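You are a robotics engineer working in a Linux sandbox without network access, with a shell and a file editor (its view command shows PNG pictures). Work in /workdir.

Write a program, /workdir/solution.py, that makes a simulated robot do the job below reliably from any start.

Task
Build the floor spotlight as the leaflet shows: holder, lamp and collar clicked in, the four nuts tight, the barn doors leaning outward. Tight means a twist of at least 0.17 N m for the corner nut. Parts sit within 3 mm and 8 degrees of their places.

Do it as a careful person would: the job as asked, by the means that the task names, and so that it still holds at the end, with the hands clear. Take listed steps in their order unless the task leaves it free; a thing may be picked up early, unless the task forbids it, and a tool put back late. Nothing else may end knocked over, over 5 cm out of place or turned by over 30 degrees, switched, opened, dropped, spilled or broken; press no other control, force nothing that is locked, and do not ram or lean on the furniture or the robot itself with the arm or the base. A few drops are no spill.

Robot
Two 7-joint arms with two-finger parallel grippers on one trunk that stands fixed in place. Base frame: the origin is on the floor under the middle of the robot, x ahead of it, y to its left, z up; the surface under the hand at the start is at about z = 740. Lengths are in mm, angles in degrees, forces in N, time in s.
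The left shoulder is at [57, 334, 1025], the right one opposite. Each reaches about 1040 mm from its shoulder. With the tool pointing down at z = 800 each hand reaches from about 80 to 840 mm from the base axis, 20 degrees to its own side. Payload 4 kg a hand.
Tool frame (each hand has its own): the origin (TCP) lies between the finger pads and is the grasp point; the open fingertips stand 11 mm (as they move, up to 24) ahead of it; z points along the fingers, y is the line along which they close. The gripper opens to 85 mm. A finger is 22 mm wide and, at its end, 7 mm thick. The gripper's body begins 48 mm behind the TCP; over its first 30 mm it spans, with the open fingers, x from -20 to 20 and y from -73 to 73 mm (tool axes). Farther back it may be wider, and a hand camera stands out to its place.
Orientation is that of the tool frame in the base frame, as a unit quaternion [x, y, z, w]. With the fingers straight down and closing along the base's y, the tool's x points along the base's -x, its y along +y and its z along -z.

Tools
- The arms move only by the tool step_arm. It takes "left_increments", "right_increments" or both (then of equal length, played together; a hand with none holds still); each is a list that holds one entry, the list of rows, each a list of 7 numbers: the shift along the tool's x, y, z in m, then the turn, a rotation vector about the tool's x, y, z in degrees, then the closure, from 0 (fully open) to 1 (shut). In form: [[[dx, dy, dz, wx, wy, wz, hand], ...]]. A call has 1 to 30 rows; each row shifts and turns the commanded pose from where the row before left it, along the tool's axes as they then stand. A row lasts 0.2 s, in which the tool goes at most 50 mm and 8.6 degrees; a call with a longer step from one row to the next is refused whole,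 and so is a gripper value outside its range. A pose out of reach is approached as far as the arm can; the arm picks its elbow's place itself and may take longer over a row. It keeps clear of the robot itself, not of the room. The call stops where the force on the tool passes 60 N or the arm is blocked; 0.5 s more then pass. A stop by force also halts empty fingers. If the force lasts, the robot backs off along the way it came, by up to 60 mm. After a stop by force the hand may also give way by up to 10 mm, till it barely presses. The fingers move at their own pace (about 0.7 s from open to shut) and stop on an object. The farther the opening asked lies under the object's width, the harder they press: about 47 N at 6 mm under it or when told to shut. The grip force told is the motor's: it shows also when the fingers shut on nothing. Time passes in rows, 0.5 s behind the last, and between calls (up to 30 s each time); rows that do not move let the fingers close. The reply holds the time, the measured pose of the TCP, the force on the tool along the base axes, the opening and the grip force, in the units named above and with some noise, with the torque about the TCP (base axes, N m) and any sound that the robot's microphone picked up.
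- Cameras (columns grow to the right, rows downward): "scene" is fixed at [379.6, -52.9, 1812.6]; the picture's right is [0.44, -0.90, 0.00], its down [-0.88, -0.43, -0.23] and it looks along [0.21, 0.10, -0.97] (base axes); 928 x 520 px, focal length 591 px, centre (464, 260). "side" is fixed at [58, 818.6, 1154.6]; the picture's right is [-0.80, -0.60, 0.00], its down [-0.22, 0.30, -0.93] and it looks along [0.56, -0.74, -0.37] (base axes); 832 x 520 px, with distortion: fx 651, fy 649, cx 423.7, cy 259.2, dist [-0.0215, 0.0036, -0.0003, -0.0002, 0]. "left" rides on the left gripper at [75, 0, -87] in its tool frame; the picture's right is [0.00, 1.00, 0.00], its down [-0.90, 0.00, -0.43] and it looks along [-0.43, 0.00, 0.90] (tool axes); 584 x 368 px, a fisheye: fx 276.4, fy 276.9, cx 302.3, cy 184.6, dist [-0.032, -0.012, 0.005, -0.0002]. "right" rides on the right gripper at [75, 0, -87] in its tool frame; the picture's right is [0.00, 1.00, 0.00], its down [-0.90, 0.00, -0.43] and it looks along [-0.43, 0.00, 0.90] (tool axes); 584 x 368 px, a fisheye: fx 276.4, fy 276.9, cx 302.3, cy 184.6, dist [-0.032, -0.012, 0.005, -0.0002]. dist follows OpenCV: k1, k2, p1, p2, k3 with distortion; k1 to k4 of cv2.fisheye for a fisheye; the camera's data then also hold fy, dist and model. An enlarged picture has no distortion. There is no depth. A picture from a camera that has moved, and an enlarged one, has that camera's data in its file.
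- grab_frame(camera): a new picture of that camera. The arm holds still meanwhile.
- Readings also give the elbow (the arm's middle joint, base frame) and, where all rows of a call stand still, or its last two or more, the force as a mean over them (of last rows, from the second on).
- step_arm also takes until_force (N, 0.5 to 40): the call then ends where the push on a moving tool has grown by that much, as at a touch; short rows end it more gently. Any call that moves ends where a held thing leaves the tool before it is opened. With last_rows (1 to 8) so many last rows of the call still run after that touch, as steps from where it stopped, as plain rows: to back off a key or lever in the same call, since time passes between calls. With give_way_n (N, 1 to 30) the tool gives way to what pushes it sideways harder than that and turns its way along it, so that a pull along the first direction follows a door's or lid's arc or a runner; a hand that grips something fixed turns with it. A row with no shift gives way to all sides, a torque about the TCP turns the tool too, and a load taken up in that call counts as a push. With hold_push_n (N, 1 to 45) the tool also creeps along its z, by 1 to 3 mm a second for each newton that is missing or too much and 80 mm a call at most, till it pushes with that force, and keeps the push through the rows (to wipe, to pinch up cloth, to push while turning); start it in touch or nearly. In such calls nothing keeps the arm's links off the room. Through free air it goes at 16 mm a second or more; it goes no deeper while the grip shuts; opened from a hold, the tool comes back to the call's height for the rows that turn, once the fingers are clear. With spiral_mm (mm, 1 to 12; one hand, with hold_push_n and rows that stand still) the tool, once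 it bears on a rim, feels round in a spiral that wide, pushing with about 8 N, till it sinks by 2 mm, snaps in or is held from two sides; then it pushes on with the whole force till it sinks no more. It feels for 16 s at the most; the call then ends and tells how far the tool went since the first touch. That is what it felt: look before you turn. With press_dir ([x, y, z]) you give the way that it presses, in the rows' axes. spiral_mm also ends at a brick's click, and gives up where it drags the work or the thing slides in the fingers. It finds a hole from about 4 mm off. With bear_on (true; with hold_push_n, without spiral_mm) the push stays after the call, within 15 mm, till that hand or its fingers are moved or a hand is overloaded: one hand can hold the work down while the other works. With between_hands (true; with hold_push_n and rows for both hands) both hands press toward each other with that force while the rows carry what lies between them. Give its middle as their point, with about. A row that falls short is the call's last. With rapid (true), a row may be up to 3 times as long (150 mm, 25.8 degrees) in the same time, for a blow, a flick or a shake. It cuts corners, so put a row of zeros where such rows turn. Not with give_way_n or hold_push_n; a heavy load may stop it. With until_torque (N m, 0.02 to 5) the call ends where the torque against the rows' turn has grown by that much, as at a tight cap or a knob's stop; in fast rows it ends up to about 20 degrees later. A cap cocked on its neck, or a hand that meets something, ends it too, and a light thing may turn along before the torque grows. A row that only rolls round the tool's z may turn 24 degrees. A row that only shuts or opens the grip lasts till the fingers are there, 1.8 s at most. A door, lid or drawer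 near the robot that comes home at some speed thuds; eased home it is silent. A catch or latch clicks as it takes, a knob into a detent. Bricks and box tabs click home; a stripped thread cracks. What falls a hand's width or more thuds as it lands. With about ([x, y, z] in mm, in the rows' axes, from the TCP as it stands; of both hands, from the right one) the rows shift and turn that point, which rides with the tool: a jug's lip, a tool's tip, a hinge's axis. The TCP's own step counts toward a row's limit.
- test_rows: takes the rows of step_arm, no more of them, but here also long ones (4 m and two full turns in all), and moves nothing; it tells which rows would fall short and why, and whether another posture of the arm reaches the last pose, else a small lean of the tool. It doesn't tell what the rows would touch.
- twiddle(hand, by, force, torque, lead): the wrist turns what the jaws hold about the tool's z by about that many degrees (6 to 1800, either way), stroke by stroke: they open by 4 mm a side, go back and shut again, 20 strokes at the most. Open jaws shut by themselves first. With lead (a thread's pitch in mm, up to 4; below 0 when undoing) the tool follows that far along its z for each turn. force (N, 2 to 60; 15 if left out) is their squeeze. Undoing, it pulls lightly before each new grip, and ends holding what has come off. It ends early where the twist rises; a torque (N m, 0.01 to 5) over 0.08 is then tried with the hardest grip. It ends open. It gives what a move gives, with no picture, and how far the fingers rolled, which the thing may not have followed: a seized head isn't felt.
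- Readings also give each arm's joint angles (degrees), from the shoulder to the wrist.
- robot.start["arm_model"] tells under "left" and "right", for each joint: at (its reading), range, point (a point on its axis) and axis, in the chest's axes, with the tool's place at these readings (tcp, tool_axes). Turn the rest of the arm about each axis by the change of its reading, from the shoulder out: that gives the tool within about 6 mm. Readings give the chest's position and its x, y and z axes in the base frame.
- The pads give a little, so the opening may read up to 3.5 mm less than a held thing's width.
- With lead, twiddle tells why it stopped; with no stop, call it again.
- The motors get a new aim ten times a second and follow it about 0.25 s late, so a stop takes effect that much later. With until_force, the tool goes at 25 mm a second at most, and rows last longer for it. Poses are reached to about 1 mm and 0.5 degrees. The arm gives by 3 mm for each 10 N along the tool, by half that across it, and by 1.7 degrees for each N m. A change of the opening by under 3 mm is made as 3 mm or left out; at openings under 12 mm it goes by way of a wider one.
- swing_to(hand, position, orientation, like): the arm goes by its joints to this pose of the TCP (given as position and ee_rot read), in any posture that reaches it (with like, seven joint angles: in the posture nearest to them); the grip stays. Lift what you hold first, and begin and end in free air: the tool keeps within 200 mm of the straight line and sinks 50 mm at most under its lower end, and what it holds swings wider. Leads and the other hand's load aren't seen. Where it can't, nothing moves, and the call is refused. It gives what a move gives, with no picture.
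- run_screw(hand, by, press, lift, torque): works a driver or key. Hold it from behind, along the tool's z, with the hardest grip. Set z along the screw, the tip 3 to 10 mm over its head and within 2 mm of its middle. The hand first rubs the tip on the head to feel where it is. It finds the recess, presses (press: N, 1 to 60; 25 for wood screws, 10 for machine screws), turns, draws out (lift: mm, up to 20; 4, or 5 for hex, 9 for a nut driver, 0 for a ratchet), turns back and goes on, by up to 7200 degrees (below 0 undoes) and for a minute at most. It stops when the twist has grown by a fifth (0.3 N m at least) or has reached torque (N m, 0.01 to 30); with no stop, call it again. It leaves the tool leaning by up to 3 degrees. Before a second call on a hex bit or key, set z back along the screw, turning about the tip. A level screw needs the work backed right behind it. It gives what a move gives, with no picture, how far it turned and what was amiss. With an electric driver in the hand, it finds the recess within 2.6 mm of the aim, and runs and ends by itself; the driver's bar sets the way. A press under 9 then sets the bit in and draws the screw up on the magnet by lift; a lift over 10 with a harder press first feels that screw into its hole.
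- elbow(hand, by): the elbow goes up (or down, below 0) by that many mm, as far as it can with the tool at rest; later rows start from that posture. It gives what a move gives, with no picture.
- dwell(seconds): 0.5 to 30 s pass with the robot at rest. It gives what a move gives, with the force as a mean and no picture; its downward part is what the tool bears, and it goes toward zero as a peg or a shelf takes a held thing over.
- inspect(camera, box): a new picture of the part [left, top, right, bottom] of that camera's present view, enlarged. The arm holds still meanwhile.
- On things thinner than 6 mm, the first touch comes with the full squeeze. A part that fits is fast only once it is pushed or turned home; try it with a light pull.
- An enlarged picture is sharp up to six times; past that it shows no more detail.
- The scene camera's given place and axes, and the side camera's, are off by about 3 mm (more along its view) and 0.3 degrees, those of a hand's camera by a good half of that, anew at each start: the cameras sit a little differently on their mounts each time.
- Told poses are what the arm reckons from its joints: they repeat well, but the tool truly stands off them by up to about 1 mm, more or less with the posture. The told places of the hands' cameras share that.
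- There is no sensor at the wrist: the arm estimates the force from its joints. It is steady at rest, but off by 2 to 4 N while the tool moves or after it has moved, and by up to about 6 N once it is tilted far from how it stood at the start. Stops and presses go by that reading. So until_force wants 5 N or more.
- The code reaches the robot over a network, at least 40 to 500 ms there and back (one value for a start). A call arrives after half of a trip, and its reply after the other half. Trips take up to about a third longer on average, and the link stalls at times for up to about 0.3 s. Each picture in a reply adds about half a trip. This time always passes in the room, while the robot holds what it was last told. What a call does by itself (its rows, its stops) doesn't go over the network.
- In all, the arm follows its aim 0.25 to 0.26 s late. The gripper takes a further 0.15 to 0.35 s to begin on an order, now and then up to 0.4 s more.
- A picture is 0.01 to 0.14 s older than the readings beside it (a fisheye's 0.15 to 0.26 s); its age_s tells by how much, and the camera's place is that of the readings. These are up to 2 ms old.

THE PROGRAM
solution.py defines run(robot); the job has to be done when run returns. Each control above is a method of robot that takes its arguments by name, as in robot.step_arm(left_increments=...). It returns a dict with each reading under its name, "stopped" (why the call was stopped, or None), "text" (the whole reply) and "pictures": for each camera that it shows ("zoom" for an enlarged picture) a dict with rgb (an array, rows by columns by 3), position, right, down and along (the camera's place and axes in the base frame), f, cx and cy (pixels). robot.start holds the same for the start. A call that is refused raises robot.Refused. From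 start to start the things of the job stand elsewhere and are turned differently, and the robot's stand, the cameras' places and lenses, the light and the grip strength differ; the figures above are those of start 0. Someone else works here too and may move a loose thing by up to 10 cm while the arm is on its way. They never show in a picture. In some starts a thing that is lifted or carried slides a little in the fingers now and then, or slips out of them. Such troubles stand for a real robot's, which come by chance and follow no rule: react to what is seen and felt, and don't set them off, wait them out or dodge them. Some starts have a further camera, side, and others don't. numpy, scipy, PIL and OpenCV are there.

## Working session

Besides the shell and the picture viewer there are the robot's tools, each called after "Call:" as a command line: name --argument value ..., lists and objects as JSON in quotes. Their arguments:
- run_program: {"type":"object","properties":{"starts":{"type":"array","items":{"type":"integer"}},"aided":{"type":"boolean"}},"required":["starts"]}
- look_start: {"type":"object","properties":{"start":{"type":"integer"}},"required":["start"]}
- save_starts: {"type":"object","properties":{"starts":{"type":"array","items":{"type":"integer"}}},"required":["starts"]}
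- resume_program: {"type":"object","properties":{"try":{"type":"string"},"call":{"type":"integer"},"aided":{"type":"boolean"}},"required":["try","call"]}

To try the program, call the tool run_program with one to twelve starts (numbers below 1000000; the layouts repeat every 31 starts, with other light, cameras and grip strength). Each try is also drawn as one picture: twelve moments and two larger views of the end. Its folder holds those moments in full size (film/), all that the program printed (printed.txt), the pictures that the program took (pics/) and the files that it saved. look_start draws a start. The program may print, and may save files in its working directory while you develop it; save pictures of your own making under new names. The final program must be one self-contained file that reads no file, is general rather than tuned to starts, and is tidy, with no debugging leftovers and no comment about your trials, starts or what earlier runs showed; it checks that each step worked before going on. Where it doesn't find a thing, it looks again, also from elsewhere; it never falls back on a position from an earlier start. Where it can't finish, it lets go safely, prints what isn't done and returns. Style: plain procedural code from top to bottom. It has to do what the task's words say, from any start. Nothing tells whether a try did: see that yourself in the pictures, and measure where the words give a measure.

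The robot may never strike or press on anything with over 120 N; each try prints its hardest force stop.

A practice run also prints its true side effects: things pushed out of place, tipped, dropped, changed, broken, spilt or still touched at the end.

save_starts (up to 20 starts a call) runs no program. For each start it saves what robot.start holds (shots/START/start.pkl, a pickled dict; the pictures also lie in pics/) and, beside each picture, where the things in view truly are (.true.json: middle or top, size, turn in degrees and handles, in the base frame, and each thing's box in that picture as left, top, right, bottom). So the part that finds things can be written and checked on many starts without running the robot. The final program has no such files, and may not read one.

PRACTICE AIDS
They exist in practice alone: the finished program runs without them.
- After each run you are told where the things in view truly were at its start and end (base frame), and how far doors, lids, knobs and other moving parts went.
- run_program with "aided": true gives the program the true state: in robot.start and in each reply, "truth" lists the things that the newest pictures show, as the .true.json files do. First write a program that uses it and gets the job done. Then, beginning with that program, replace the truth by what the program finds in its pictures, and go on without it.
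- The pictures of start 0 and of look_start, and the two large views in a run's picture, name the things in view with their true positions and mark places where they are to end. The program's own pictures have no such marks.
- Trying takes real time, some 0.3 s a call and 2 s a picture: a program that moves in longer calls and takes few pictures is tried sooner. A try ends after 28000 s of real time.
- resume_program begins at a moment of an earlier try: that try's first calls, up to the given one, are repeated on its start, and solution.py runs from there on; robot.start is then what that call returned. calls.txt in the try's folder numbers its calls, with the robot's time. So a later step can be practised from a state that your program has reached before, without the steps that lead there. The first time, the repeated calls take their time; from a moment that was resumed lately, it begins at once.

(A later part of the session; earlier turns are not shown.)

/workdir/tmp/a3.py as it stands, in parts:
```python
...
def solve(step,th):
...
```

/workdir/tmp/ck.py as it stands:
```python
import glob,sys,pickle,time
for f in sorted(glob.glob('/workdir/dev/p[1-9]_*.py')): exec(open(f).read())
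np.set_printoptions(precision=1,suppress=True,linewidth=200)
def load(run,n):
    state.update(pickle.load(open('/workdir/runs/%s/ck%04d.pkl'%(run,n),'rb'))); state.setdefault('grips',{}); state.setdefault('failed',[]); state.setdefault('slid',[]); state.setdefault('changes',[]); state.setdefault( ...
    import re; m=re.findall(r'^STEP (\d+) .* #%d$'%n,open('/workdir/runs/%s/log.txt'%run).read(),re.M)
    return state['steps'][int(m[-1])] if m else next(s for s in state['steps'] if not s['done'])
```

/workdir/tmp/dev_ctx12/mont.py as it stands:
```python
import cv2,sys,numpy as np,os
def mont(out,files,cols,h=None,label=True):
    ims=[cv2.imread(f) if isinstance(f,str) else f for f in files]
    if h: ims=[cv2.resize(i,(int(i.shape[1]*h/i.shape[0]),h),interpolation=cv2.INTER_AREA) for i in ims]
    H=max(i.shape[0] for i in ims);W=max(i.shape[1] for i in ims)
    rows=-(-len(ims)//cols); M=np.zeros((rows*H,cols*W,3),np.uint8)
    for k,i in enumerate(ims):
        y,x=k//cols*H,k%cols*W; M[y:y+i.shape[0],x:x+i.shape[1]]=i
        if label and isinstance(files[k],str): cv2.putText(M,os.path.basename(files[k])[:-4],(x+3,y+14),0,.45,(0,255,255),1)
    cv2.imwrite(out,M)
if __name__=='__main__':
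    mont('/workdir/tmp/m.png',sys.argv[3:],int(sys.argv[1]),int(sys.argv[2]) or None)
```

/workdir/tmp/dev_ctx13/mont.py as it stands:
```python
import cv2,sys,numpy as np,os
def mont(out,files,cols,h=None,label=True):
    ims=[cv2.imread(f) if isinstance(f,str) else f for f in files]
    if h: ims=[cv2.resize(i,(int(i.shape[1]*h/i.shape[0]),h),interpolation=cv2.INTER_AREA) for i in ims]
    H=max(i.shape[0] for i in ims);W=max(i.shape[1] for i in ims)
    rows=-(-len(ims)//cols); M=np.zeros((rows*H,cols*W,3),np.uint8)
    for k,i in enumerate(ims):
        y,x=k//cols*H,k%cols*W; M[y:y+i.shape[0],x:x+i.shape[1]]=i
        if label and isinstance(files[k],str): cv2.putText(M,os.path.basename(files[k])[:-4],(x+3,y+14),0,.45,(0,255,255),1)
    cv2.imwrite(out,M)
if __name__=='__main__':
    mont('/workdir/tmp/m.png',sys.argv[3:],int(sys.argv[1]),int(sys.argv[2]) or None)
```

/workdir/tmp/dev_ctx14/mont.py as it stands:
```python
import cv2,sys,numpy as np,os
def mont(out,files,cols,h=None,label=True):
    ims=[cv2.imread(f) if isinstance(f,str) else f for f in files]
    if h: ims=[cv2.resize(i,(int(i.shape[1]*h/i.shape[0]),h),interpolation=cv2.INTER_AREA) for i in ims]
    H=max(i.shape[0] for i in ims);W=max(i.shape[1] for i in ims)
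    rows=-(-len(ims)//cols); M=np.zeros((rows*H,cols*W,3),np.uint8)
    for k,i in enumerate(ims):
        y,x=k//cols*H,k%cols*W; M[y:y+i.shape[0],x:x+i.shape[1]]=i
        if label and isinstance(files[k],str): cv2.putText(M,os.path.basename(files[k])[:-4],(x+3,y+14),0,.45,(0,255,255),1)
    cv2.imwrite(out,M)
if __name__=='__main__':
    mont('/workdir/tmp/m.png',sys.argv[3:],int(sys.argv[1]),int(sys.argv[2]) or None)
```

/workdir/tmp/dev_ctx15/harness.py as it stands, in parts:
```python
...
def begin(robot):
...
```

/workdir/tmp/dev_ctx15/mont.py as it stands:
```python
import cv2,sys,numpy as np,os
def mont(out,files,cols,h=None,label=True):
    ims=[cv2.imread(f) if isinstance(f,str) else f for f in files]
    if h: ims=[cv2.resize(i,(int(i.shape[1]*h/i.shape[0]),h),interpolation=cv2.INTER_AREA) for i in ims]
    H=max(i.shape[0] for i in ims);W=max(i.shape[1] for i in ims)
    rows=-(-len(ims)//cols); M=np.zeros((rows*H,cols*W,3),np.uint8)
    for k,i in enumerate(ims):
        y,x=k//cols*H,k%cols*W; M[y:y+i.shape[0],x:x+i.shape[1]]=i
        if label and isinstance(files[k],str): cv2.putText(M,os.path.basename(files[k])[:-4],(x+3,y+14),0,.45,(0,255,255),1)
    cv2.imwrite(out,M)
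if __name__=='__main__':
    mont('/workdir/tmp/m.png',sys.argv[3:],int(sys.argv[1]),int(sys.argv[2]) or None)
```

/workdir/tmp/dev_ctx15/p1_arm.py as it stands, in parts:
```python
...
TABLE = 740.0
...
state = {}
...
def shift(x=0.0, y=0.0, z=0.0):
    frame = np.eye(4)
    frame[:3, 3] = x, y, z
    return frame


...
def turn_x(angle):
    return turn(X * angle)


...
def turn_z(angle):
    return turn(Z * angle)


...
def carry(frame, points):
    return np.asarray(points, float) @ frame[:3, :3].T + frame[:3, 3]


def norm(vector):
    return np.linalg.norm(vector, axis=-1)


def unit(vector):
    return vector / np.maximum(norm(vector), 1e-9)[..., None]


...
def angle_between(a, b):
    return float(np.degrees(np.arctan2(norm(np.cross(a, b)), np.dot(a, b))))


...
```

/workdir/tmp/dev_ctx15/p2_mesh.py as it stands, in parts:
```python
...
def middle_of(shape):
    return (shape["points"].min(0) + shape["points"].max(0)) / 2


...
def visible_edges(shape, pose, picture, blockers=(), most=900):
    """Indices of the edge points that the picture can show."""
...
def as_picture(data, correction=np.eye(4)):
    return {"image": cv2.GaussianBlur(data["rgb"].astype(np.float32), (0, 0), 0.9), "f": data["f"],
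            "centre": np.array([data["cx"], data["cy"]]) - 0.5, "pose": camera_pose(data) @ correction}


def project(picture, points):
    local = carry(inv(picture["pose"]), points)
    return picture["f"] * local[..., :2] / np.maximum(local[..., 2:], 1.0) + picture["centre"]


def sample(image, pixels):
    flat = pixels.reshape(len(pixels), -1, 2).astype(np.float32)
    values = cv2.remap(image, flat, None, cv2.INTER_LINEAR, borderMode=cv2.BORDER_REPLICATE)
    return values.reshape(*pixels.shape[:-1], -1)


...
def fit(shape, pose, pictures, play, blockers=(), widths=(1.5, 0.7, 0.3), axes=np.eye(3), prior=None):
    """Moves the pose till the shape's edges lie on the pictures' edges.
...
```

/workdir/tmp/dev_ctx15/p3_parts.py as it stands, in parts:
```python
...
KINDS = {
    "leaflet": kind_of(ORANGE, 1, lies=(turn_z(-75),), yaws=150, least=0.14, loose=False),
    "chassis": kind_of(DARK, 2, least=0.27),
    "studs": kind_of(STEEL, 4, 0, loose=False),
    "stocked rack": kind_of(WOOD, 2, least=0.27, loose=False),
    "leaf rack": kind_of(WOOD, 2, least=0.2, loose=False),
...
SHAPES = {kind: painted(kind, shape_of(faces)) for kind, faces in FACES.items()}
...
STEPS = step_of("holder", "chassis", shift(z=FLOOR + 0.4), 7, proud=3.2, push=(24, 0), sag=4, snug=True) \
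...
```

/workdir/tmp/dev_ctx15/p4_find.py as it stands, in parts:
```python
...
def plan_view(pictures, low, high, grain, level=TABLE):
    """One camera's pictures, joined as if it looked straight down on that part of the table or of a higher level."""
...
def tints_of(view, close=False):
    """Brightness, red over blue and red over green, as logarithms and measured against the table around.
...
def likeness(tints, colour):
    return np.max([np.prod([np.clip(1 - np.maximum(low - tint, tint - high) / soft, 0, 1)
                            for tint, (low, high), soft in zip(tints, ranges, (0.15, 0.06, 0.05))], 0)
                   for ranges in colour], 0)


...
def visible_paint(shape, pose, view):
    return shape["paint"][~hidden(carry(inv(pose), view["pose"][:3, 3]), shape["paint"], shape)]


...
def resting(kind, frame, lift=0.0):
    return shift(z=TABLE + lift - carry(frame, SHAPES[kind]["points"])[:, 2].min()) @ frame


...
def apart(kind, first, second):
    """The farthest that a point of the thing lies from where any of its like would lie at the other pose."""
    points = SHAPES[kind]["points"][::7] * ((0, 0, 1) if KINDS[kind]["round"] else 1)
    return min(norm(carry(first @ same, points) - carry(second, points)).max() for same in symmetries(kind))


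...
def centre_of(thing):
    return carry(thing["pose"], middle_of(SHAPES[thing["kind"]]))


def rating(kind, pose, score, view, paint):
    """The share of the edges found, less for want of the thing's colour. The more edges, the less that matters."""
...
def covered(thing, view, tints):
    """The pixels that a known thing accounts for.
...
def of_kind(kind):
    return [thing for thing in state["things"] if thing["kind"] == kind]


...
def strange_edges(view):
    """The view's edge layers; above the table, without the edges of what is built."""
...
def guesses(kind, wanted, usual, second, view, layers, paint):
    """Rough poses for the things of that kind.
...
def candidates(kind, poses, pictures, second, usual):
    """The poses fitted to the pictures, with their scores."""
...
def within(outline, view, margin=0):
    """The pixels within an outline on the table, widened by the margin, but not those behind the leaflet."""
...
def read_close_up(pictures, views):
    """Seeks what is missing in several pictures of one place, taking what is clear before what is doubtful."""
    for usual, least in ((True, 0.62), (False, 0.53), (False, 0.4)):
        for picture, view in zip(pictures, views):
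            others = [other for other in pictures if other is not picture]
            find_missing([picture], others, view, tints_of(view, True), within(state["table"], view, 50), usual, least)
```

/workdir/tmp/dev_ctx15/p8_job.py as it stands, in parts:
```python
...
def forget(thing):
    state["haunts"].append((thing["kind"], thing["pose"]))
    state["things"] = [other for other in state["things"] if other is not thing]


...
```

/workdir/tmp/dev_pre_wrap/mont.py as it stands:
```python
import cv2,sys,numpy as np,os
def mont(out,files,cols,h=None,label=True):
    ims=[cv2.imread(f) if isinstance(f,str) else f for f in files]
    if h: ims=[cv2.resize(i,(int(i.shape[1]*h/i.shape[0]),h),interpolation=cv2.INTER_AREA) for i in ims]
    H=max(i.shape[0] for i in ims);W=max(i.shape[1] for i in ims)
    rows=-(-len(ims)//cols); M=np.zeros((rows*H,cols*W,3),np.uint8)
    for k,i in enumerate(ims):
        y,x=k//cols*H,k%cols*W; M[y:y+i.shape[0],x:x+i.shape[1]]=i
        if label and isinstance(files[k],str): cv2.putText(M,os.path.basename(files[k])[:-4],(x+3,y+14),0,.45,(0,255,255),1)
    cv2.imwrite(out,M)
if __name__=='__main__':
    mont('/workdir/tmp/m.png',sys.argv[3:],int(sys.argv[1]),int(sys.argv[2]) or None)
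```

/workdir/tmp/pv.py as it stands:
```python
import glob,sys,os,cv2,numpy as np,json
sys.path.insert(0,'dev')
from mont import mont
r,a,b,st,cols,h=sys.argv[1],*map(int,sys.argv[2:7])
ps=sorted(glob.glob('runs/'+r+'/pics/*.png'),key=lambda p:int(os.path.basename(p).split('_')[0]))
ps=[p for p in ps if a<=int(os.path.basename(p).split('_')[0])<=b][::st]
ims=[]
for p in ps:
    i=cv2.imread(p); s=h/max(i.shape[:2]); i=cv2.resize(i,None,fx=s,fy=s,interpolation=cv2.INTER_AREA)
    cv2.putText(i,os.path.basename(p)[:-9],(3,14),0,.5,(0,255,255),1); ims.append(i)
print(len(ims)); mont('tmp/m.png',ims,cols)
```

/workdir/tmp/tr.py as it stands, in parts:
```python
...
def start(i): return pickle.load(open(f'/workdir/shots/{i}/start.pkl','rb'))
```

```bash
cd /workdir && cat tmp/sv.py | head -40; sed -n 1,135p dev/p3_parts.py; ls runs/050_start343/pics | sort -n | grep png | head -22 | tr '\n' ' '; python3 tmp/pv.py 050_start343 196 204 1 3 600
```

```text
import glob,json,cv2,pickle,numpy as np
def rundir(i): return glob.glob(f'/workdir/runs/01[012]_start{i}')[0]
def load(f):
    d=json.load(open(f[:-4]+'.json')); d['rgb']=cv2.imread(f)[...,::-1].copy(); return d
def survey_data(i):
    r=rundir(i); fs=sorted(glob.glob(r+'/pics/*.png')); k=max(j for j,f in enumerate(fs) if f.endswith('_scene.png'))
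    return fs[k],fs[k+1:k+10],fs[k+10:],pickle.load(open(r+'/truth.pkl','rb'))
def pic(run,n):
    calls=[int(l.split()[0]) for l in open(f'/workdir/runs/{run}/calls.txt') if 'inspect' in l]
    fs=sorted(glob.glob(f'/workdir/runs/{run}/pics/*_zoom.png'),key=lambda f:int(f.split('/')[-1].split('_')[0]))
    return load(fs[calls.index(n)-len(calls)])


# ---------------------------------------------------------------- the things on the table

FLOOR, POST_TOP, STUD = 33.6, 114.0, 47.5
LEAN = 24.2
BLADE, BLADE_NORMAL = turn_x(-LEAN)[:3, 2], turn_x(-LEAN)[:3, 1]
CHORD, CHORD_NORMAL = turn_x(-17.2)[:3, 2], turn_x(-17.2)[:3, 1]
TIGHT = 0.17


def ring_at(radius, height, sides=24):
    """A thin band that stands for the mouth of a hole."""
    return lathe([(radius, height - 0.01), (radius, height + 0.01)], sides)


def chassis_faces():
    post = prism([(38, 38), (43, 38), (43, 43), (47.1, 43), (47.1, 38), (52, 38), (52, 52), (38, 52), (38, 47.1),
                  (43.02, 47.1), (43.02, 43.02), (38, 43.02)], FLOOR, POST_TOP)
    yoke = box(52.1, 55.9, -13, 13, FLOOR, 66) + box(57, 60.7, -15, 15, 8, 69.7) \
        + moved(shift(z=53.6) @ turn_y(90), lathe([(14.4, 65), (14.4, 77.8)], 16))
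    return box(-85, 85, -70, 70, 0, 8) + box(-52, 52, -52, 52, 30, FLOOR) + round_about(post) + STUDS \
        + round_about(yoke, 2) + lathe([(5.1, FLOOR), (5.1, 40.6)], 16)


def rack_faces(half_width, height):
    cheeks = [box(-half_width, half_width, y, y + 6, 6, height) for slot in SLOTS for y in (slot - 8.1, slot + 2.1)]
    return box(-half_width - 0.05, half_width + 0.05, -89, 89, 0, 6) + sum(cheeks, [])


def oblong(x, y0, y1, z):
    return np.array([(-x, y0, z), (x, y0, z), (x, y1, z), (-x, y1, z)], float)


def collar_faces():
    slot_floor = oblong(15.7, 32.62, 38.1, 10)
    pocket = loft([slot_floor, oblong(18.5, 32.6, 41, 8), oblong(18.5, 32.6, 41, 24.6),
                   oblong(15.7, 32.62, 38.1, 24.6), slot_floor], ends=False)
    return lathe([(29.8, 0), (32.6, 0), (32.6, 24.6), (29.8, 24.6), (29.8, 0)], 4) + round_about(pocket)


def leaf_faces():
    """The origin lies in the bend; the tab points down and the blade leans toward +y."""
    blade = prism([(-17.6, 0), (17.6, 0), (27, 9.2), (34, 44.6), (-34, 44.6), (-27, 9.2)], -1.3, 1.3)
    tab = loft([oblong(14, -0.25, 1.85, -15.7), oblong(15, -1.25, 2.85, -14), oblong(15, -1.25, 2.85, 0.5)])
    return moved(turn_x(90 - LEAN), blade) + tab


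SLOTS = (-63, -21, 21, 63)
STUDS = round_about(moved(shift(STUD, STUD), lathe([(2.95, POST_TOP), (2.95, 130.5), (1.85, 132)], 12)))
PANEL = box(-42.3, 42.3, -1.5, 1.5, 0, 79)
FACES = {
    "leaflet": moved(turn_y(28.2), box(0, 4, -208, 208, 0, 316) + box(-0.5, 0, -190, -106, 11, 83)),
    "chassis": chassis_faces(),
    "studs": STUDS,
    "stocked rack": rack_faces(35, 30) + sum((moved(shift(0, slot, 6), PANEL) for slot in SLOTS), []),
    "panel rack": rack_faces(35, 30),
    "leaf rack": rack_faces(25, 20.5),
    "mount": box(-56, 56, -56, 56, 0, 7.8) + box(-28.8, 28.8, -28.8, 28.8, 7.8, 13.7) + ring_at(24.1, 13.7, 32)
    + ring_at(24.1, 0, 32) + round_about(moved(shift(STUD, STUD), ring_at(3.9, 7.8, 12))),
    "collar": collar_faces(),
    "filter": box(-28.8, 28.8, -28.8, 28.8, 0, 4) + box(-10, 10, -27.5, -23.5, 4, 24) + ring_at(22.6, 4, 32),
    "ring": lathe([(22, 0), (24, 0), (25, 1), (25, 3.8), (28, 3.8), (28, 20), (22, 20), (22, 0)]),
    "reflector": lathe([(12.7, 0), (17, 0), (28, 21.5), (28, 30), (25.4, 30), (25.4, 22.5), (12.7, 2), (12.7, 0)]),
    "lens": lathe([(22, 0), (23, 1), (23, 7), (27, 7), (27, 19), (22.4, 19), (22.4, 17)]),
    "block": box(-17, 17, -17, 17, 0, 14) + ring_at(7.4, 14, 16),
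    "rest": round_about(box(26, 34, -49, 49, 0, 8), 2) + box(-26, 26, -5, 5, 0, 5),
    "holder": lathe([(5.5, 8), (5.5, 0), (12, 0), (12, 24), (7.1, 24), (7.1, 13)], 24),
    "nut": lathe([(3.2, 0), (6.5, 0), (6.5, 4), (11.2, 4), (11.2, 14), (3.2, 14), (3.2, 0)], 24),
    "lamp": lathe([(5.5, 0), (6.5, 1), (6.5, 16), (7.5, 16), (7.5, 38), (1.8, 43)], 24),
    "louvred panel": PANEL,
    "plain panel": PANEL,
    "leaf": leaf_faces(),
}

# Ranges of brightness, of red over blue and of red over green, as logarithms measured against the table.
GLARE = [((0.18, 2), (-0.1, 1), (-0.05, 0.15))]
DARK = [((-3, -0.35), (-0.15, 0.06), (-0.08, 0.06))]
WOOD = [((-1.5, 0.3), (0.3, 1.4), (0.1, 0.4))]
BRASS = [((-1.4, 0.5), (0.25, 3), (0.0, 0.4))] + GLARE
ORANGE = [((-1.5, 0.4), (0.5, 4), (0.38, 1.2))]
AMBER = [((-0.5, 0.1), (0.55, 4), (0.27, 0.4))] + ORANGE
YELLOW = [((-0.5, 0.6), (0.25, 2), (-0.05, 0.14))]
TEAL = [((-2.5, 0.3), (-2, -0.25), (-2, -0.2))]
GLASS = [((-0.1, 0.6), (-0.2, -0.06), (-0.1, 0))] + GLARE
CREAM = [((-0.3, 0.6), (0.1, 0.35), (0, 0.1))] + GLARE
STEEL = [((-0.8, -0.25), (-0.1, 0.02), (-0.05, 0.03))] + GLARE
BARE = [((-0.15, 0.15), (-0.04, 0.04), (-0.04, 0.04))]


def kind_of(colour, fold, count=1, lies=(np.eye(4),), yaws=None, lift=0.0, least=0.4, loose=True):
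    """fold: how many like sides the thing has about its z, 0 for a round thing; lies: how it is apt to lie."""
    return {"colour": colour, "fold": fold or 1, "round": not fold, "count": count, "lies": lies, "lift": lift,
            "yaws": yaws or (360 / fold if fold else 0), "least": least, "loose": loose}


KINDS = {
    "leaflet": kind_of(ORANGE, 1, lies=(turn_z(-75),), yaws=150, least=0.14, loose=False),
    "chassis": kind_of(DARK, 2, least=0.27),
    "studs": kind_of(STEEL, 4, 0, loose=False),
    "stocked rack": kind_of(WOOD, 2, least=0.27, loose=False),
    "leaf rack": kind_of(WOOD, 2, least=0.2, loose=False),
    "panel rack": kind_of(WOOD, 2, least=0.2, loose=False),
    "collar": kind_of(DARK, 4, least=0.5),
    "mount": kind_of(DARK, 4, lift=6),
    "filter": kind_of(AMBER, 1),
    "lens": kind_of(GLASS, 0),
    "ring": kind_of(DARK, 0, least=0.58),
    "reflector": kind_of(STEEL, 0),
    "leaf": kind_of(DARK, 1, 4, (turn_x(90 + LEAN), turn_x(-73)), least=0.7),
    "block": kind_of(WOOD, 4, least=0.5, loose=False),
    "rest": kind_of(WOOD, 2, loose=False),
    "lamp": kind_of(YELLOW, 0, lies=(turn_x(90),), yaws=360, least=0.38),
    "holder": kind_of(CREAM, 0),
    "nut": kind_of(BRASS, 0, 4),
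    "louvred panel": kind_of(DARK, 2, 2, (turn_x(90),), 180, least=0.6),
    "plain panel": kind_of(TEAL, 2, 2, (turn_x(90),), 180),
}


# The flat parts, with the way that their faces look.
FLAT = {"louvred panel": Y, "plain panel": Y, "leaf": BLADE_NORMAL}


def twins(kind):
    """The turns after which a part is easily taken for unturned: a leaf's blade looks the same from both sides."""
    return [np.eye(4)] + [turn(BLADE * 180)] * (kind == "leaf")


def painted(kind, shape):
    """Adds the points that bear the thing's telling colour, and the one among them by which it is sought."""
    x, y, z = shape["skin"].T
    paint = shape["skin"][{"chassis": z < 8.1, "lamp": z > 18, "stocked rack": (z < 30) & (np.abs(x) < 36),
                           "filter": np.hypot(x, y) > 24}.get(kind, z < np.inf)][:110]
    if kind == "leaflet":
000_left.png 000_right.png 000_scene.png 000_side.png 003_zoom.png 007_zoom.png 010_zoom.png 014_zoom.png 025_zoom.png 026_zoom.png 027_zoom.png 029_zoom.png 030_zoom.png 031_zoom.png 032_zoom.png 033_zoom.png 034_zoom.png 041_zoom.png 047_zoom.png 054_zoom.png 059_zoom.png 061_zoom.png 3
```

View /workdir/tmp/m.png

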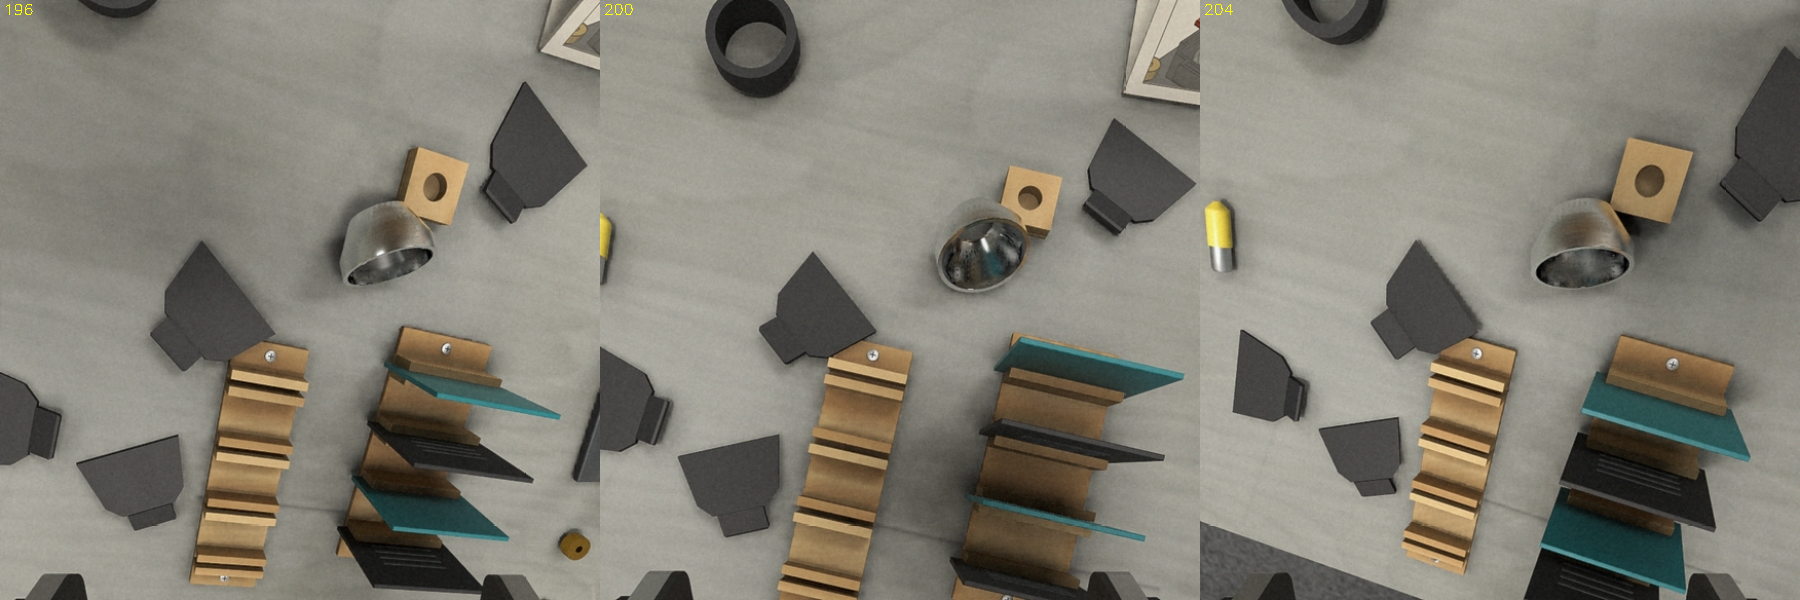

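```bash
cd /workdir && cat dev/p2_mesh.py | sed -n 1,192p; sed -n 135,166p dev/p3_parts.py
```

```text
# ---------------------------------------------------------------- solids and their edges

def loft(rings, ends=True):
    """Faces of a solid whose cross-sections are the rings (anticlockwise, from the bottom up)."""
    faces = [np.array([low[index - 1], low[index], high[index], high[index - 1]])
             for low, high in zip(rings, rings[1:]) for index in range(len(low))]
    return faces + ([rings[0][::-1], rings[-1]] if ends else [])


def prism(outline, bottom, top):
    return loft([np.array([(x, y, z) for x, y in outline], float) for z in (bottom, top)])


def box(x0, x1, y0, y1, z0, z1):
    return prism([(x0, y0), (x1, y0), (x1, y1), (x0, y1)], z0, z1)


def lathe(profile, sides=32):
    """A turned solid from (radius, height) pairs; a profile that ends where it began gives a tube."""
    angles = (np.arange(sides) + 0.5) * 2 * np.pi / sides
    circle = np.c_[np.cos(angles), np.sin(angles), np.zeros(sides)] / (np.cos(np.pi / 4) if sides == 4 else 1)
    return loft([circle * radius + Z * height for radius, height in profile], profile[0] != profile[-1])


def moved(frame, faces):
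    return [carry(frame, face) for face in faces]


def round_about(faces, count=4):
    return [face for index in range(count) for face in moved(turn_z(360 * index / count), faces)]


def shape_of(faces, spacing=2.0):
    """Points along the edges of the faces, with the normals that meet there, and the faces as triangles."""
    normals = [unit(np.cross(face, np.roll(face, -1, 0)).sum(0)) for face in faces]
    open_edges, points = {}, []
    for face, normal in zip(faces, normals):
        for a, b in zip(face, np.roll(face, -1, 0)):
            key_a, key_b = tuple(a.round(3)), tuple(b.round(3))
            other = open_edges.pop((key_b, key_a), None)
            if other is None:
                open_edges[key_a, key_b] = normal
            elif other @ normal < 0.9999:
                count = int(norm(b - a) / spacing + 0.47) or 1
                points += [(a + (b - a) * (index + 0.5) / count, unit(b - a), normal, other) for index in range(count)]
    points = np.array(points)
    fans = [((face[0], face[index], face[index + 1]), normal)
            for face, normal in zip(faces, normals) for index in range(1, len(face) - 1)]
    triangles, outward = map(np.array, zip(*fans))
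    spans = np.cross(triangles[:, 1] - triangles[:, 0], triangles[:, 2] - triangles[:, 0])
    areas = np.clip((spans * outward).sum(1), 0, None) / 2
    chance = np.random.default_rng(0)
    picked = chance.choice(len(areas), int(np.clip(areas.sum() / 16, 300, 2500)), p=areas / areas.sum())
    skin = (triangles[picked] * chance.dirichlet((1, 1, 1), len(picked))[..., None]).sum(1)
    return {"points": points[:, 0], "tangents": points[:, 1], "normals": points[:, 2:], "triangles": triangles,
            "sharp": (points[:, 2] * points[:, 3]).sum(1) < 0.85, "facing": outward, "skin": skin}


def middle_of(shape):
    return (shape["points"].min(0) + shape["points"].max(0)) / 2


def radius_of(shape):
    return norm(shape["points"] - middle_of(shape)).max()


def hidden(eye, points, shape):
    """Which points (in the shape's frame) the shape hides from the eye."""
    corners = (shape["triangles"] - eye).astype(np.float32)
    corners = corners[(corners[:, 0] * shape["facing"]).sum(1) < 0]
    if not len(corners) or not len(points):
        return np.zeros(len(points), bool)
    rays = (points - eye).astype(np.float32)
    planes = [np.cross(corners[:, index], corners[:, (index + 1) % 3]) for index in range(3)]
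    sides = [rays @ plane.T for plane in planes]
    volume = (planes[0] * corners[:, 2]).sum(1)
    inside = (sides[0] <= 0) & (sides[1] <= 0) & (sides[2] <= 0)
    nearer = (sides[0] + sides[1] + sides[2]) * (1 - 0.4 / norm(rays))[:, None] < volume
    return (inside & nearer).any(1)


def visible_edges(shape, pose, picture, blockers=(), most=900):
    """Indices of the edge points that the picture can show."""
    eye = carry(inv(pose), picture["pose"][:3, 3])
    front = np.einsum("ijk,ik->ij", shape["normals"], eye - shape["points"]) > 0
    chosen = np.flatnonzero(np.where(shape["sharp"], front.any(1), front[:, 0] != front[:, 1]))
    pixels = project(picture, carry(pose, shape["points"][chosen]))
    height, width = picture["image"].shape[:2]
    chosen = chosen[((pixels > 4) & (pixels < (width - 5, height - 5))).all(1)]
    chosen = chosen[::len(chosen) // most + 1]
    lifted = shape["points"] + 0.06 * shape["normals"].sum(1)
    for other, other_pose in ((shape, pose), *blockers):
        into = inv(other_pose)
        chosen = chosen[~hidden(carry(into, picture["pose"][:3, 3]), carry(into @ pose, lifted[chosen]), other)]
    return chosen


# ---------------------------------------------------------------- fitting a shape to pictures

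def camera_pose(data):
    frame = shift(*data["position"])
    frame[:3, :3] = Rotation.from_matrix(np.c_[data["right"], data["down"], data["along"]]).as_matrix()
    return frame


def as_picture(data, correction=np.eye(4)):
    return {"image": cv2.GaussianBlur(data["rgb"].astype(np.float32), (0, 0), 0.9), "f": data["f"],
            "centre": np.array([data["cx"], data["cy"]]) - 0.5, "pose": camera_pose(data) @ correction}


def project(picture, points):
    local = carry(inv(picture["pose"]), points)
    return picture["f"] * local[..., :2] / np.maximum(local[..., 2:], 1.0) + picture["centre"]


def sample(image, pixels):
    flat = pixels.reshape(len(pixels), -1, 2).astype(np.float32)
    values = cv2.remap(image, flat, None, cv2.INTER_LINEAR, borderMode=cv2.BORDER_REPLICATE)
    return values.reshape(*pixels.shape[:-1], -1)


def measure_edges(picture, points, tangents, reach):
    """For each edge point: the offsets (mm) and strengths of the picture's edges beside it,
    and the direction in space along which the offsets count."""
    pixels = project(picture, points)
    along = project(picture, points + tangents * 0.1) - pixels
    rays = points - picture["pose"][:3, 3]
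    sideways = unit(np.cross(rays, tangents))
    foreshortened = norm(np.cross(unit(rays), tangents)) < 0.25
    along = unit(along)
    across = along[:, ::-1] * (-1, 1)
    scale = ((project(picture, points + sideways * 0.1) - pixels) * across).sum(1) * 10
    steps = int(reach * np.median(np.abs(scale))) + 4
    offsets = np.arange(-steps, steps + 1)
    spots = pixels[:, None, None] + offsets[None, :, None, None] * across[:, None, None] \
        + np.array([-2.5, 0, 2.5])[None, None, :, None] * along[:, None, None]
    profile = sample(picture["image"], spots).mean(2)
    slope = norm(profile[:, 2:] - profile[:, :-2])
    before, here, after = slope[:, :-2], slope[:, 1:-1], slope[:, 2:]
    contrast = (here - 1.5) / (profile[:, 2:-2].mean(2) + 25)
    strength = np.where((here > before) & (here >= after), np.clip(contrast, 0, None), 0)
    strength = strength ** 2 / (strength ** 2 + 0.07 ** 2) * ~foreshortened[:, None]
    place = offsets[2:-2] + 0.5 * (after - before) / np.maximum(2 * here - before - after, 1e-6)
    best = np.argsort(-strength, axis=1)[:, :5]
    scale = np.where(np.abs(scale) < 1e-3, 1, scale)
    found = np.take_along_axis(np.clip(place, -steps, steps), best, 1) / scale[:, None]
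    return found, np.take_along_axis(strength, best, 1), sideways


def nudged(pose, pivot, change):
    """The pose shifted by change[:3] and turned about the pivot by change[3:], in base axes."""
    return shift(*(pivot + change[:3])) @ turn(change[3:]) @ shift(*-pivot) @ pose


def fit(shape, pose, pictures, play, blockers=(), widths=(1.5, 0.7, 0.3), axes=np.eye(3), prior=None):
    """Moves the pose till the shape's edges lie on the pictures' edges.

    play: how far the pose is expected to lie off the prior, along and about the given axes (mm, degrees).
    Returns the pose and the share of the edges that were found."""
    prior = pose if prior is None else prior
    middle = middle_of(shape)
    basis = np.kron(np.eye(2), axes)
    stiffness = basis @ np.diag(1 / np.square(play)) @ basis.T
    score = 0.0
    for width in widths:
        pivot, parts = carry(pose, middle), []
        for picture in pictures:
            chosen = visible_edges(shape, pose, picture, blockers)
            if len(chosen) > 5:
                points = carry(pose, shape["points"][chosen])
                tangents = shape["tangents"][chosen] @ pose[:3, :3].T
                found, strength, sideways = measure_edges(picture, points, tangents, 3 * width)
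                grain = norm(points - picture["pose"][:3, 3]) / picture["f"]
                parts.append((found, strength, np.c_[sideways, np.radians(np.cross(points - pivot, sideways))], grain))
        if not parts:
            return pose, 0.0
        found, strength, jacobian, grain = (np.concatenate(column) for column in zip(*parts))
        strayed = np.r_[pivot - carry(prior, middle), turn_vector(pose @ inv(prior))]
        change = np.zeros(6)
        for spread in np.geomspace(width, width * 0.45, 6):
            spreads = np.hypot(spread, 0.5 * grain)[:, None]
            misses = found - (jacobian @ change)[:, None]
            likely = strength * np.exp(-0.5 * (misses / spreads) ** 2)
            weights = likely / (likely.sum(1, keepdims=True) + 0.15) / (8 * spreads ** 2)
            normal = jacobian.T @ (jacobian * weights.sum(1, keepdims=True))
            change = np.linalg.solve(normal + stiffness, jacobian.T @ (weights * found).sum(1) - stiffness @ strayed)
        pose = nudged(pose, pivot, change)
        misses = (found - (jacobian @ change)[:, None]) / np.hypot(0.3, 0.8 * grain)[:, None]
        score = float((strength * np.exp(-0.5 * misses ** 2)).max(1).sum() / max(len(found), 25))
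    return pose, score
    if kind == "leaflet":
        paint = carry(turn_y(28.2), [(-1, side + 8 * np.cos(angle), 46 + 8 * np.sin(angle))
                                     for side in (-148, 158) for angle in range(9)])
    bare = paint if kind in ("leaf", "lamp") else paint[~hidden(Z * 2000, paint, shape)]
    mark = (78, 62, 8) if kind == "chassis" else bare.mean(0)
    return {**shape, "paint": paint, "anchor": bare[norm(bare - mark).argmin()]}


SHAPES = {kind: painted(kind, shape_of(faces)) for kind, faces in FACES.items()}


def step_of(kind, host, seat, entry, yaws=(0,), proud=0.0, push=None, sag=0.0, snug=False):
    """host: the part that guides this one; entry: how far above its seat it first meets the host; proud: how far above
    it the part stays till it is pushed or screwed home; push: the height and the opening of the fingers that click it
    in; sag: how far the part may tilt in its seat; snug: whether its hole has to be felt for in a spiral."""
    return [{"kind": kind, "host": host, "seat": turn_z(yaw) @ seat,
             "entry": entry, "proud": proud, "push": push, "sag": sag, "snug": snug} for yaw in yaws]


# The steps of the leaflet, each with its part's seat on the chassis.
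STEPS = step_of("holder", "chassis", shift(z=FLOOR + 0.4), 7, proud=3.2, push=(24, 0), sag=4, snug=True) \
    + step_of("reflector", "chassis", shift(z=FLOOR), 24) \
    + step_of("lamp", "holder", shift(z=FLOOR + 13.5), 10.5, proud=2.4, push=(43, 0), sag=4) \
    + step_of("ring", "reflector", shift(z=FLOOR + 24.5), 5.5) \
    + step_of("louvred panel", "chassis", shift(0, 45.05, FLOOR), 80.5, (0, 180)) \
    + step_of("plain panel", "chassis", shift(0, 45.05, FLOOR), 80.5, (90, 270)) \
    + step_of("mount", "studs", shift(z=POST_TOP), 18) \
    + step_of("nut", "studs", shift(STUD, STUD, POST_TOP + 7.8), 10.2, (0, 90, 180, 270), proud=6.3) \
    + step_of("lens", "mount", shift(z=POST_TOP + 6.7), 7) \
    + step_of("collar", "mount", shift(z=POST_TOP + 7.8), 6, proud=1, push=(24.6, 74)) \
    + step_of("filter", "collar", shift(z=POST_TOP + 25.7), 7) \
    + step_of("leaf", "collar", shift(0, 34.55, POST_TOP + 33.5), 14.6, (0, 90, 180, 270), sag=7)
```

Call:
save_starts --starts '[343,349]'

```text
shots/343: start.pkl, pics/000_scene.true.json, pics/000_right.true.json, pics/000_left.true.json, pics/000_side.true.json
shots/349: start.pkl, pics/000_scene.true.json, pics/000_right.true.json, pics/000_left.true.json, pics/000_side.true.json
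```

```bash
cd /workdir && cat > tmp/off.py <<'E'
exec(open('/workdir/tmp/ck.py').read())
import os,json
sys.path.insert(0,'/workdir/tmp'); sys.path.insert(0,'/workdir/dev'); import sv
from mont import mont
def zooms(run): return sorted(glob.glob(f'/workdir/runs/{run}/pics/*_zoom.png'),key=lambda f:int(f.split('/')[-1].split('_')[0]))
def offline(run):
    global call,set_grip,park
    class R: pass
    r=R(); r.start=pickle.load(open('/workdir/shots/%s/start.pkl'%run.split('start')[1],'rb')); it=iter(zooms(run))
    call=lambda c,**k: {'pictures':{'zoom':sv.load(next(it))}} if c=='inspect' else None
    set_grip=lambda h,w:w+0.2
    park=lambda h:None
    begin(r)
def P(run,n,hand='left'): return as_picture(sv.load('/workdir/runs/%s/pics/%03d_zoom.png'%(run,n)),state['correction'][hand])
def draw(p,shape,pose,half=60,size=600):
    c=project(p,carry(pose,middle_of(shape))); s=size/(2*half*p['f']/norm(pose[:3,3]-p['pose'][:3,3]))
    M=np.array([[s,0,size/2-s*c[0]],[0,s,size/2-s*c[1]]]); im=cv2.warpAffine(np.uint8(p['image'])[...,::-1],M,(size,size),flags=cv2.INTER_CUBIC)
    for q in project(p,carry(pose,shape['points'][visible_edges(shape,pose,p)])): cv2.circle(im,tuple(int(round(v)) for v in M@np.r_[q,1]),1,(0,0,255),-1)
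    return im
E
cat > tmp/r1.py <<'E'
exec(open('/workdir/tmp/off.py').read())
run='050_start343'; offline(run)
for k in ('holder','reflector'): forget(of_kind(k)[0])
pickle.dump({k:v for k,v in state.items() if k!='robot'},open('/workdir/tmp/s343.pkl','wb'))
print([(t['kind'],*centre_of(t).round()[:2].tolist()) for t in state['things']])
E
cat > tmp/r2.py <<'E'
exec(open('/workdir/tmp/off.py').read())
run='050_start343'; state.update(pickle.load(open('/workdir/tmp/s343.pkl','rb')))
ps=[P(run,n) for n in (109,113,118,196,200,204)]; sh=SHAPES['reflector']
best=[]
rng=np.random.default_rng(0)
for i in range(60):
    pose=resting('reflector',shift(735+rng.normal()*6,335+rng.normal()*6)@turn_z(-90+rng.normal()*25)@turn_x(62))
    best.append(fit(sh,pose,ps,(8,8,8,15,15,15),(),(5,3,1.5,0.7,0.4)))
pose,sc=max(best,key=lambda s:s[1]); print(pose,sc,np.sort([b[1] for b in best])[-10:]*100,angle_between(pose[:3,2],Z),(pose-resting('reflector',pose))[2,3])
np.save('/workdir/tmp/refl.npy',pose)
mont('/workdir/tmp/m.png',[draw(p,sh,pose,42,500) for p in ps],3)
E
export OMP_NUM_THREADS=1 OPENBLAS_NUM_THREADS=1; time python3 tmp/r1.py && time python3 tmp/r2.py
```

```text
[('leaflet', 884.0, 42.0), ('chassis', 628.0, 65.0), ('panel rack', 563.0, 286.0), ('plain panel', 542.0, 289.0), ('plain panel', 626.0, 278.0), ('louvred panel', 501.0, 294.0), ('louvred panel', 584.0, 283.0), ('leaf rack', 552.0, 409.0), ('collar', 689.0, -284.0), ('mount', 610.0, -121.0), ('filter', 420.0, -219.0), ('lens', 430.0, 15.0), ('ring', 819.0, 490.0), ('leaf', 583.0, 558.0), ('leaf', 539.0, 479.0), ('leaf', 757.0, 244.0), ('block', 738.0, 308.0), ('lamp', 685.0, 582.0), ('nut', 443.0, -332.0), ('nut', 481.0, 114.0), ('nut', 422.0, -111.0), ('nut', 593.0, -285.0), ('leaf', 654.0, 437.0), ('studs', 628.0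, 65.0)]
[[  0.2   0.4  -0.9 716.1]
 [ -1.    0.   -0.2 341.9]
 [ -0.1   0.9   0.4 755.8]
 [  0.    0.    0.    1. ]] 0.6252433151540963 [31.3 31.5 31.9 33.5 36.6 37.3 37.6 38.9 62.4 62.5] 64.68454252433747 -0.27529751616680187
real	0m9.510s
user	0m9.152s
sys	0m0.452s

real	0m3.534s
user	0m3.516s
sys	0m0.024s
```

View /workdir/tmp/m.png

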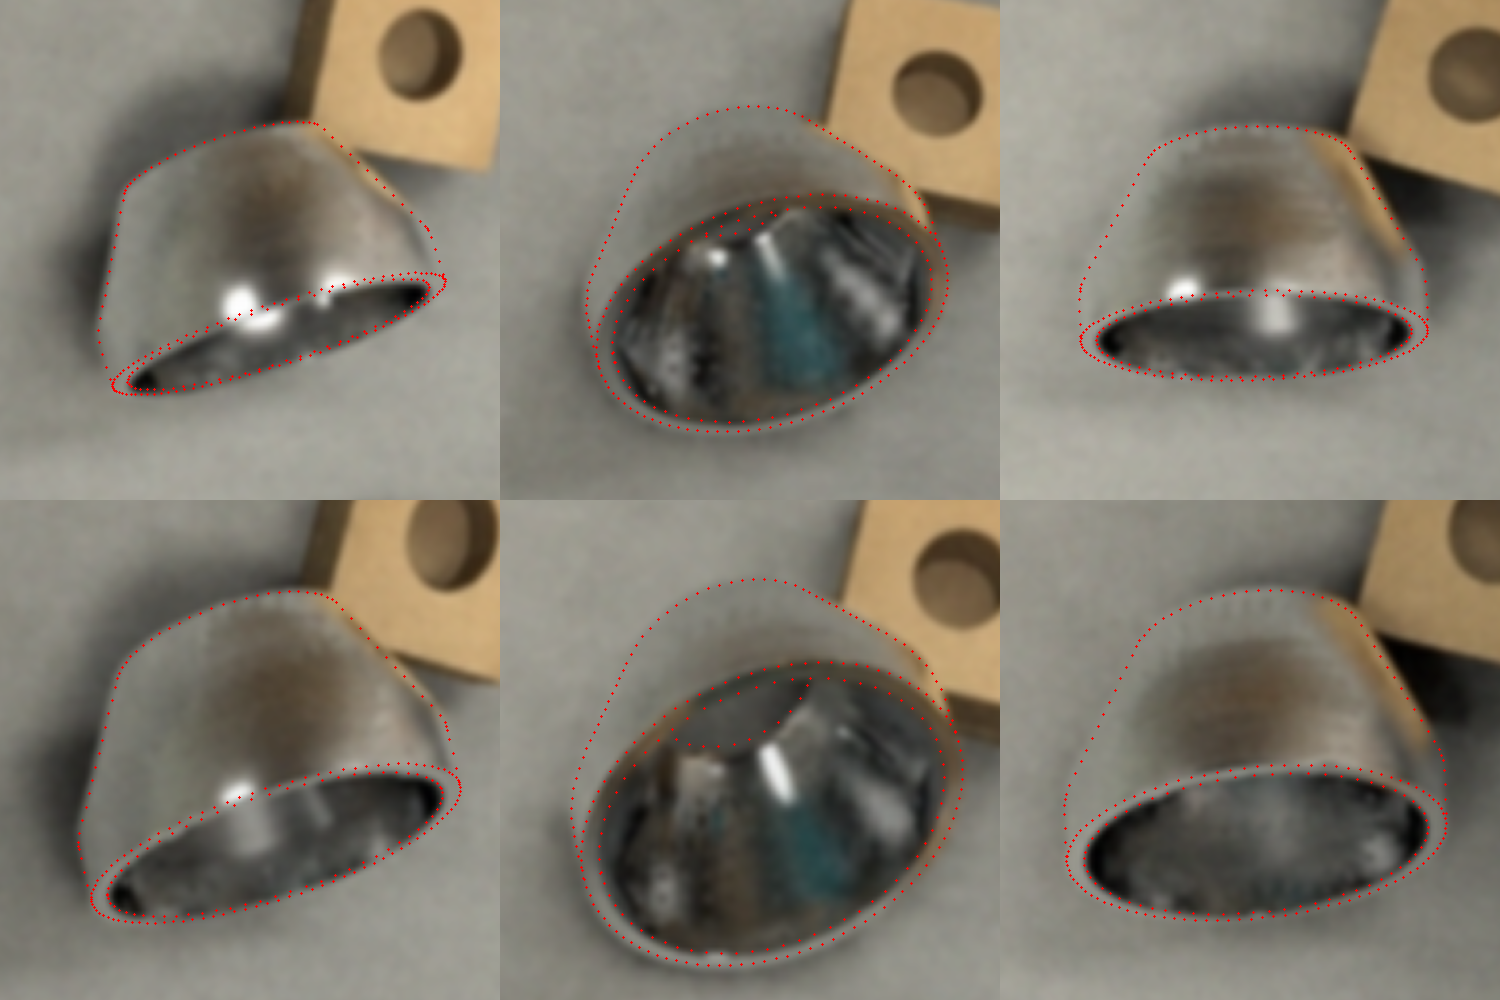

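```bash
cd /workdir && cat > tmp/r3.py <<'E'
exec(open('/workdir/tmp/off.py').read())
for x in sys.argv[1:]: exec(open(x).read())
run='050_start343'; true=np.load('/workdir/tmp/refl.npy'); kind='reflector'; sh=SHAPES[kind]
def meet(ps):
    A=np.zeros((3,3));b=np.zeros(3)
    for p in ps:
        d=unit(p['pose'][:3,:3]@np.append((np.array(p['image'].shape[1::-1])/2-p['centre'])/p['f'],1)); M=np.eye(3)-np.outer(d,d); A+=M;b+=M@p['pose'][:3,3]
    return np.linalg.solve(A,b)
for ns in ((109,113,118),(196,200,204),(210,214,220)):
    state.update(pickle.load(open('/workdir/tmp/s343.pkl','rb'))); state['haunts']=[]
    state['things'].append({'kind':'holder','pose':state['chassis']['pose']@STEPS[0]['seat'],'seat':STEPS[0]['seat']})
    ps=[P(run,n) for n in ns]; point=meet(ps); print(ns,point)
    views=[plan_view([p],point[:2]-150,point[:2]+150,1.0,TABLE) for p in ps]
    for p,view in zip(ps,views):
        tints=tints_of(view,True); free=within(state['table'],view,50)
        for t in state['things']: free=free&~covered(t,view,tints)
        paint=likeness(tints,KINDS[kind]['colour'])*free; others=[o for o in ps if o is not p]
        for usual in (True,False):
            poses=guesses(kind,1,usual,others,view,strange_edges(view),paint); c=candidates(kind,poses,[p],others,usual)
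            ct=candidates(kind,[true],[p],others,usual)
            print('  usual',usual,'nearest guess %.0f'%min([apart(kind,q,true) for q in poses],default=99),'cands',sorted([(round(apart(kind,q,true)),round(float(s),2),round(float(rating(kind,q,s,view,paint)),2)) for q,s in c])[:2],'true',[(round(float(s),2),round(float(rating(kind,q,s,view,paint)),2)) for q,s in ct],'paint %.2f'%sample(paint,project(view,carry(true,visible_paint(sh,true,view)))[None]).mean())
    k=len(state['things']); read_close_up(ps,views); print('  ->',[(t['kind'],round(apart(kind,t['pose'],true))) for t in state['things'][k:]])
E
export OMP_NUM_THREADS=1 OPENBLAS_NUM_THREADS=1; time python3 tmp/r3.py
```

```text
(109, 113, 118) [770.8 387.2 753.6]
  usual True nearest guess 138 cands [(183, 0.14, 0.12), (186, 0.24, 0.18)] true [(0.58, 0.41), (0.56, 0.38)] paint 0.41
  usual False nearest guess 19 cands [] true [(0.56, 0.38)] paint 0.41
  usual True nearest guess 25 cands [(24, 0.26, 0.17), (25, 0.25, 0.16)] true [(0.59, 0.37), (0.56, 0.33)] paint 0.32
  usual False nearest guess 12 cands [] true [(0.56, 0.33)] paint 0.32
  usual True nearest guess 55 cands [(53, 0.2, 0.14), (54, 0.19, 0.14)] true [(0.59, 0.39), (0.56, 0.37)] paint 0.37
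  usual False nearest guess 25 cands [] true [(0.56, 0.36)] paint 0.37
  -> []
(196, 200, 204) [665.4 383.  751.3]
  usual True nearest guess 27 cands [(26, 0.31, 0.2), (27, 0.18, 0.12)] true [(0.67, 0.51), (0.65, 0.48)] paint 0.43
  usual False nearest guess 13 cands [] true [(0.65, 0.48)] paint 0.43
  usual True nearest guess 26 cands [(25, 0.22, 0.13), (26, 0.31, 0.19)] true [(0.67, 0.41), (0.65, 0.39)] paint 0.24
  usual False nearest guess 15 cands [] true [(0.65, 0.39)] paint 0.24
  usual True nearest guess 29 cands [(29, 0.2, 0.13), (33, 0.02, 0.01)] true [(0.67, 0.52), (0.65, 0.49)] paint 0.45
  usual False nearest guess 9 cands [] true [(0.65, 0.49)] paint 0.45
  -> []
(210, 214, 220) [863.  382.3 761.9]
  usual True nearest guess 148 cands [(184, 0.19, 0.14), (188, 0.17, 0.13)] true [(0.6, 0.42), (0.58, 0.39)] paint 0.42
  usual False nearest guess 155 cands [] true [(0.57, 0.39)] paint 0.42
  usual True nearest guess 180 cands [(185, 0.18, 0.12), (185, 0.23, 0.13)] true [(0.6, 0.34), (0.58, 0.32)] paint 0.25
  usual False nearest guess 151 cands [] true [(0.58, 0.32)] paint 0.25
  usual True nearest guess 70 cands [(187, 0.22, 0.13), (191, 0.2, 0.11)] true [(0.6, 0.2), (0.58, 0.17)] paint 0.07
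  usual False nearest guess 95 cands [] true [(0.57, 0.17)] paint 0.07
  -> []
real	0m42.265s
user	0m42.668s
sys	0m0.620s
```

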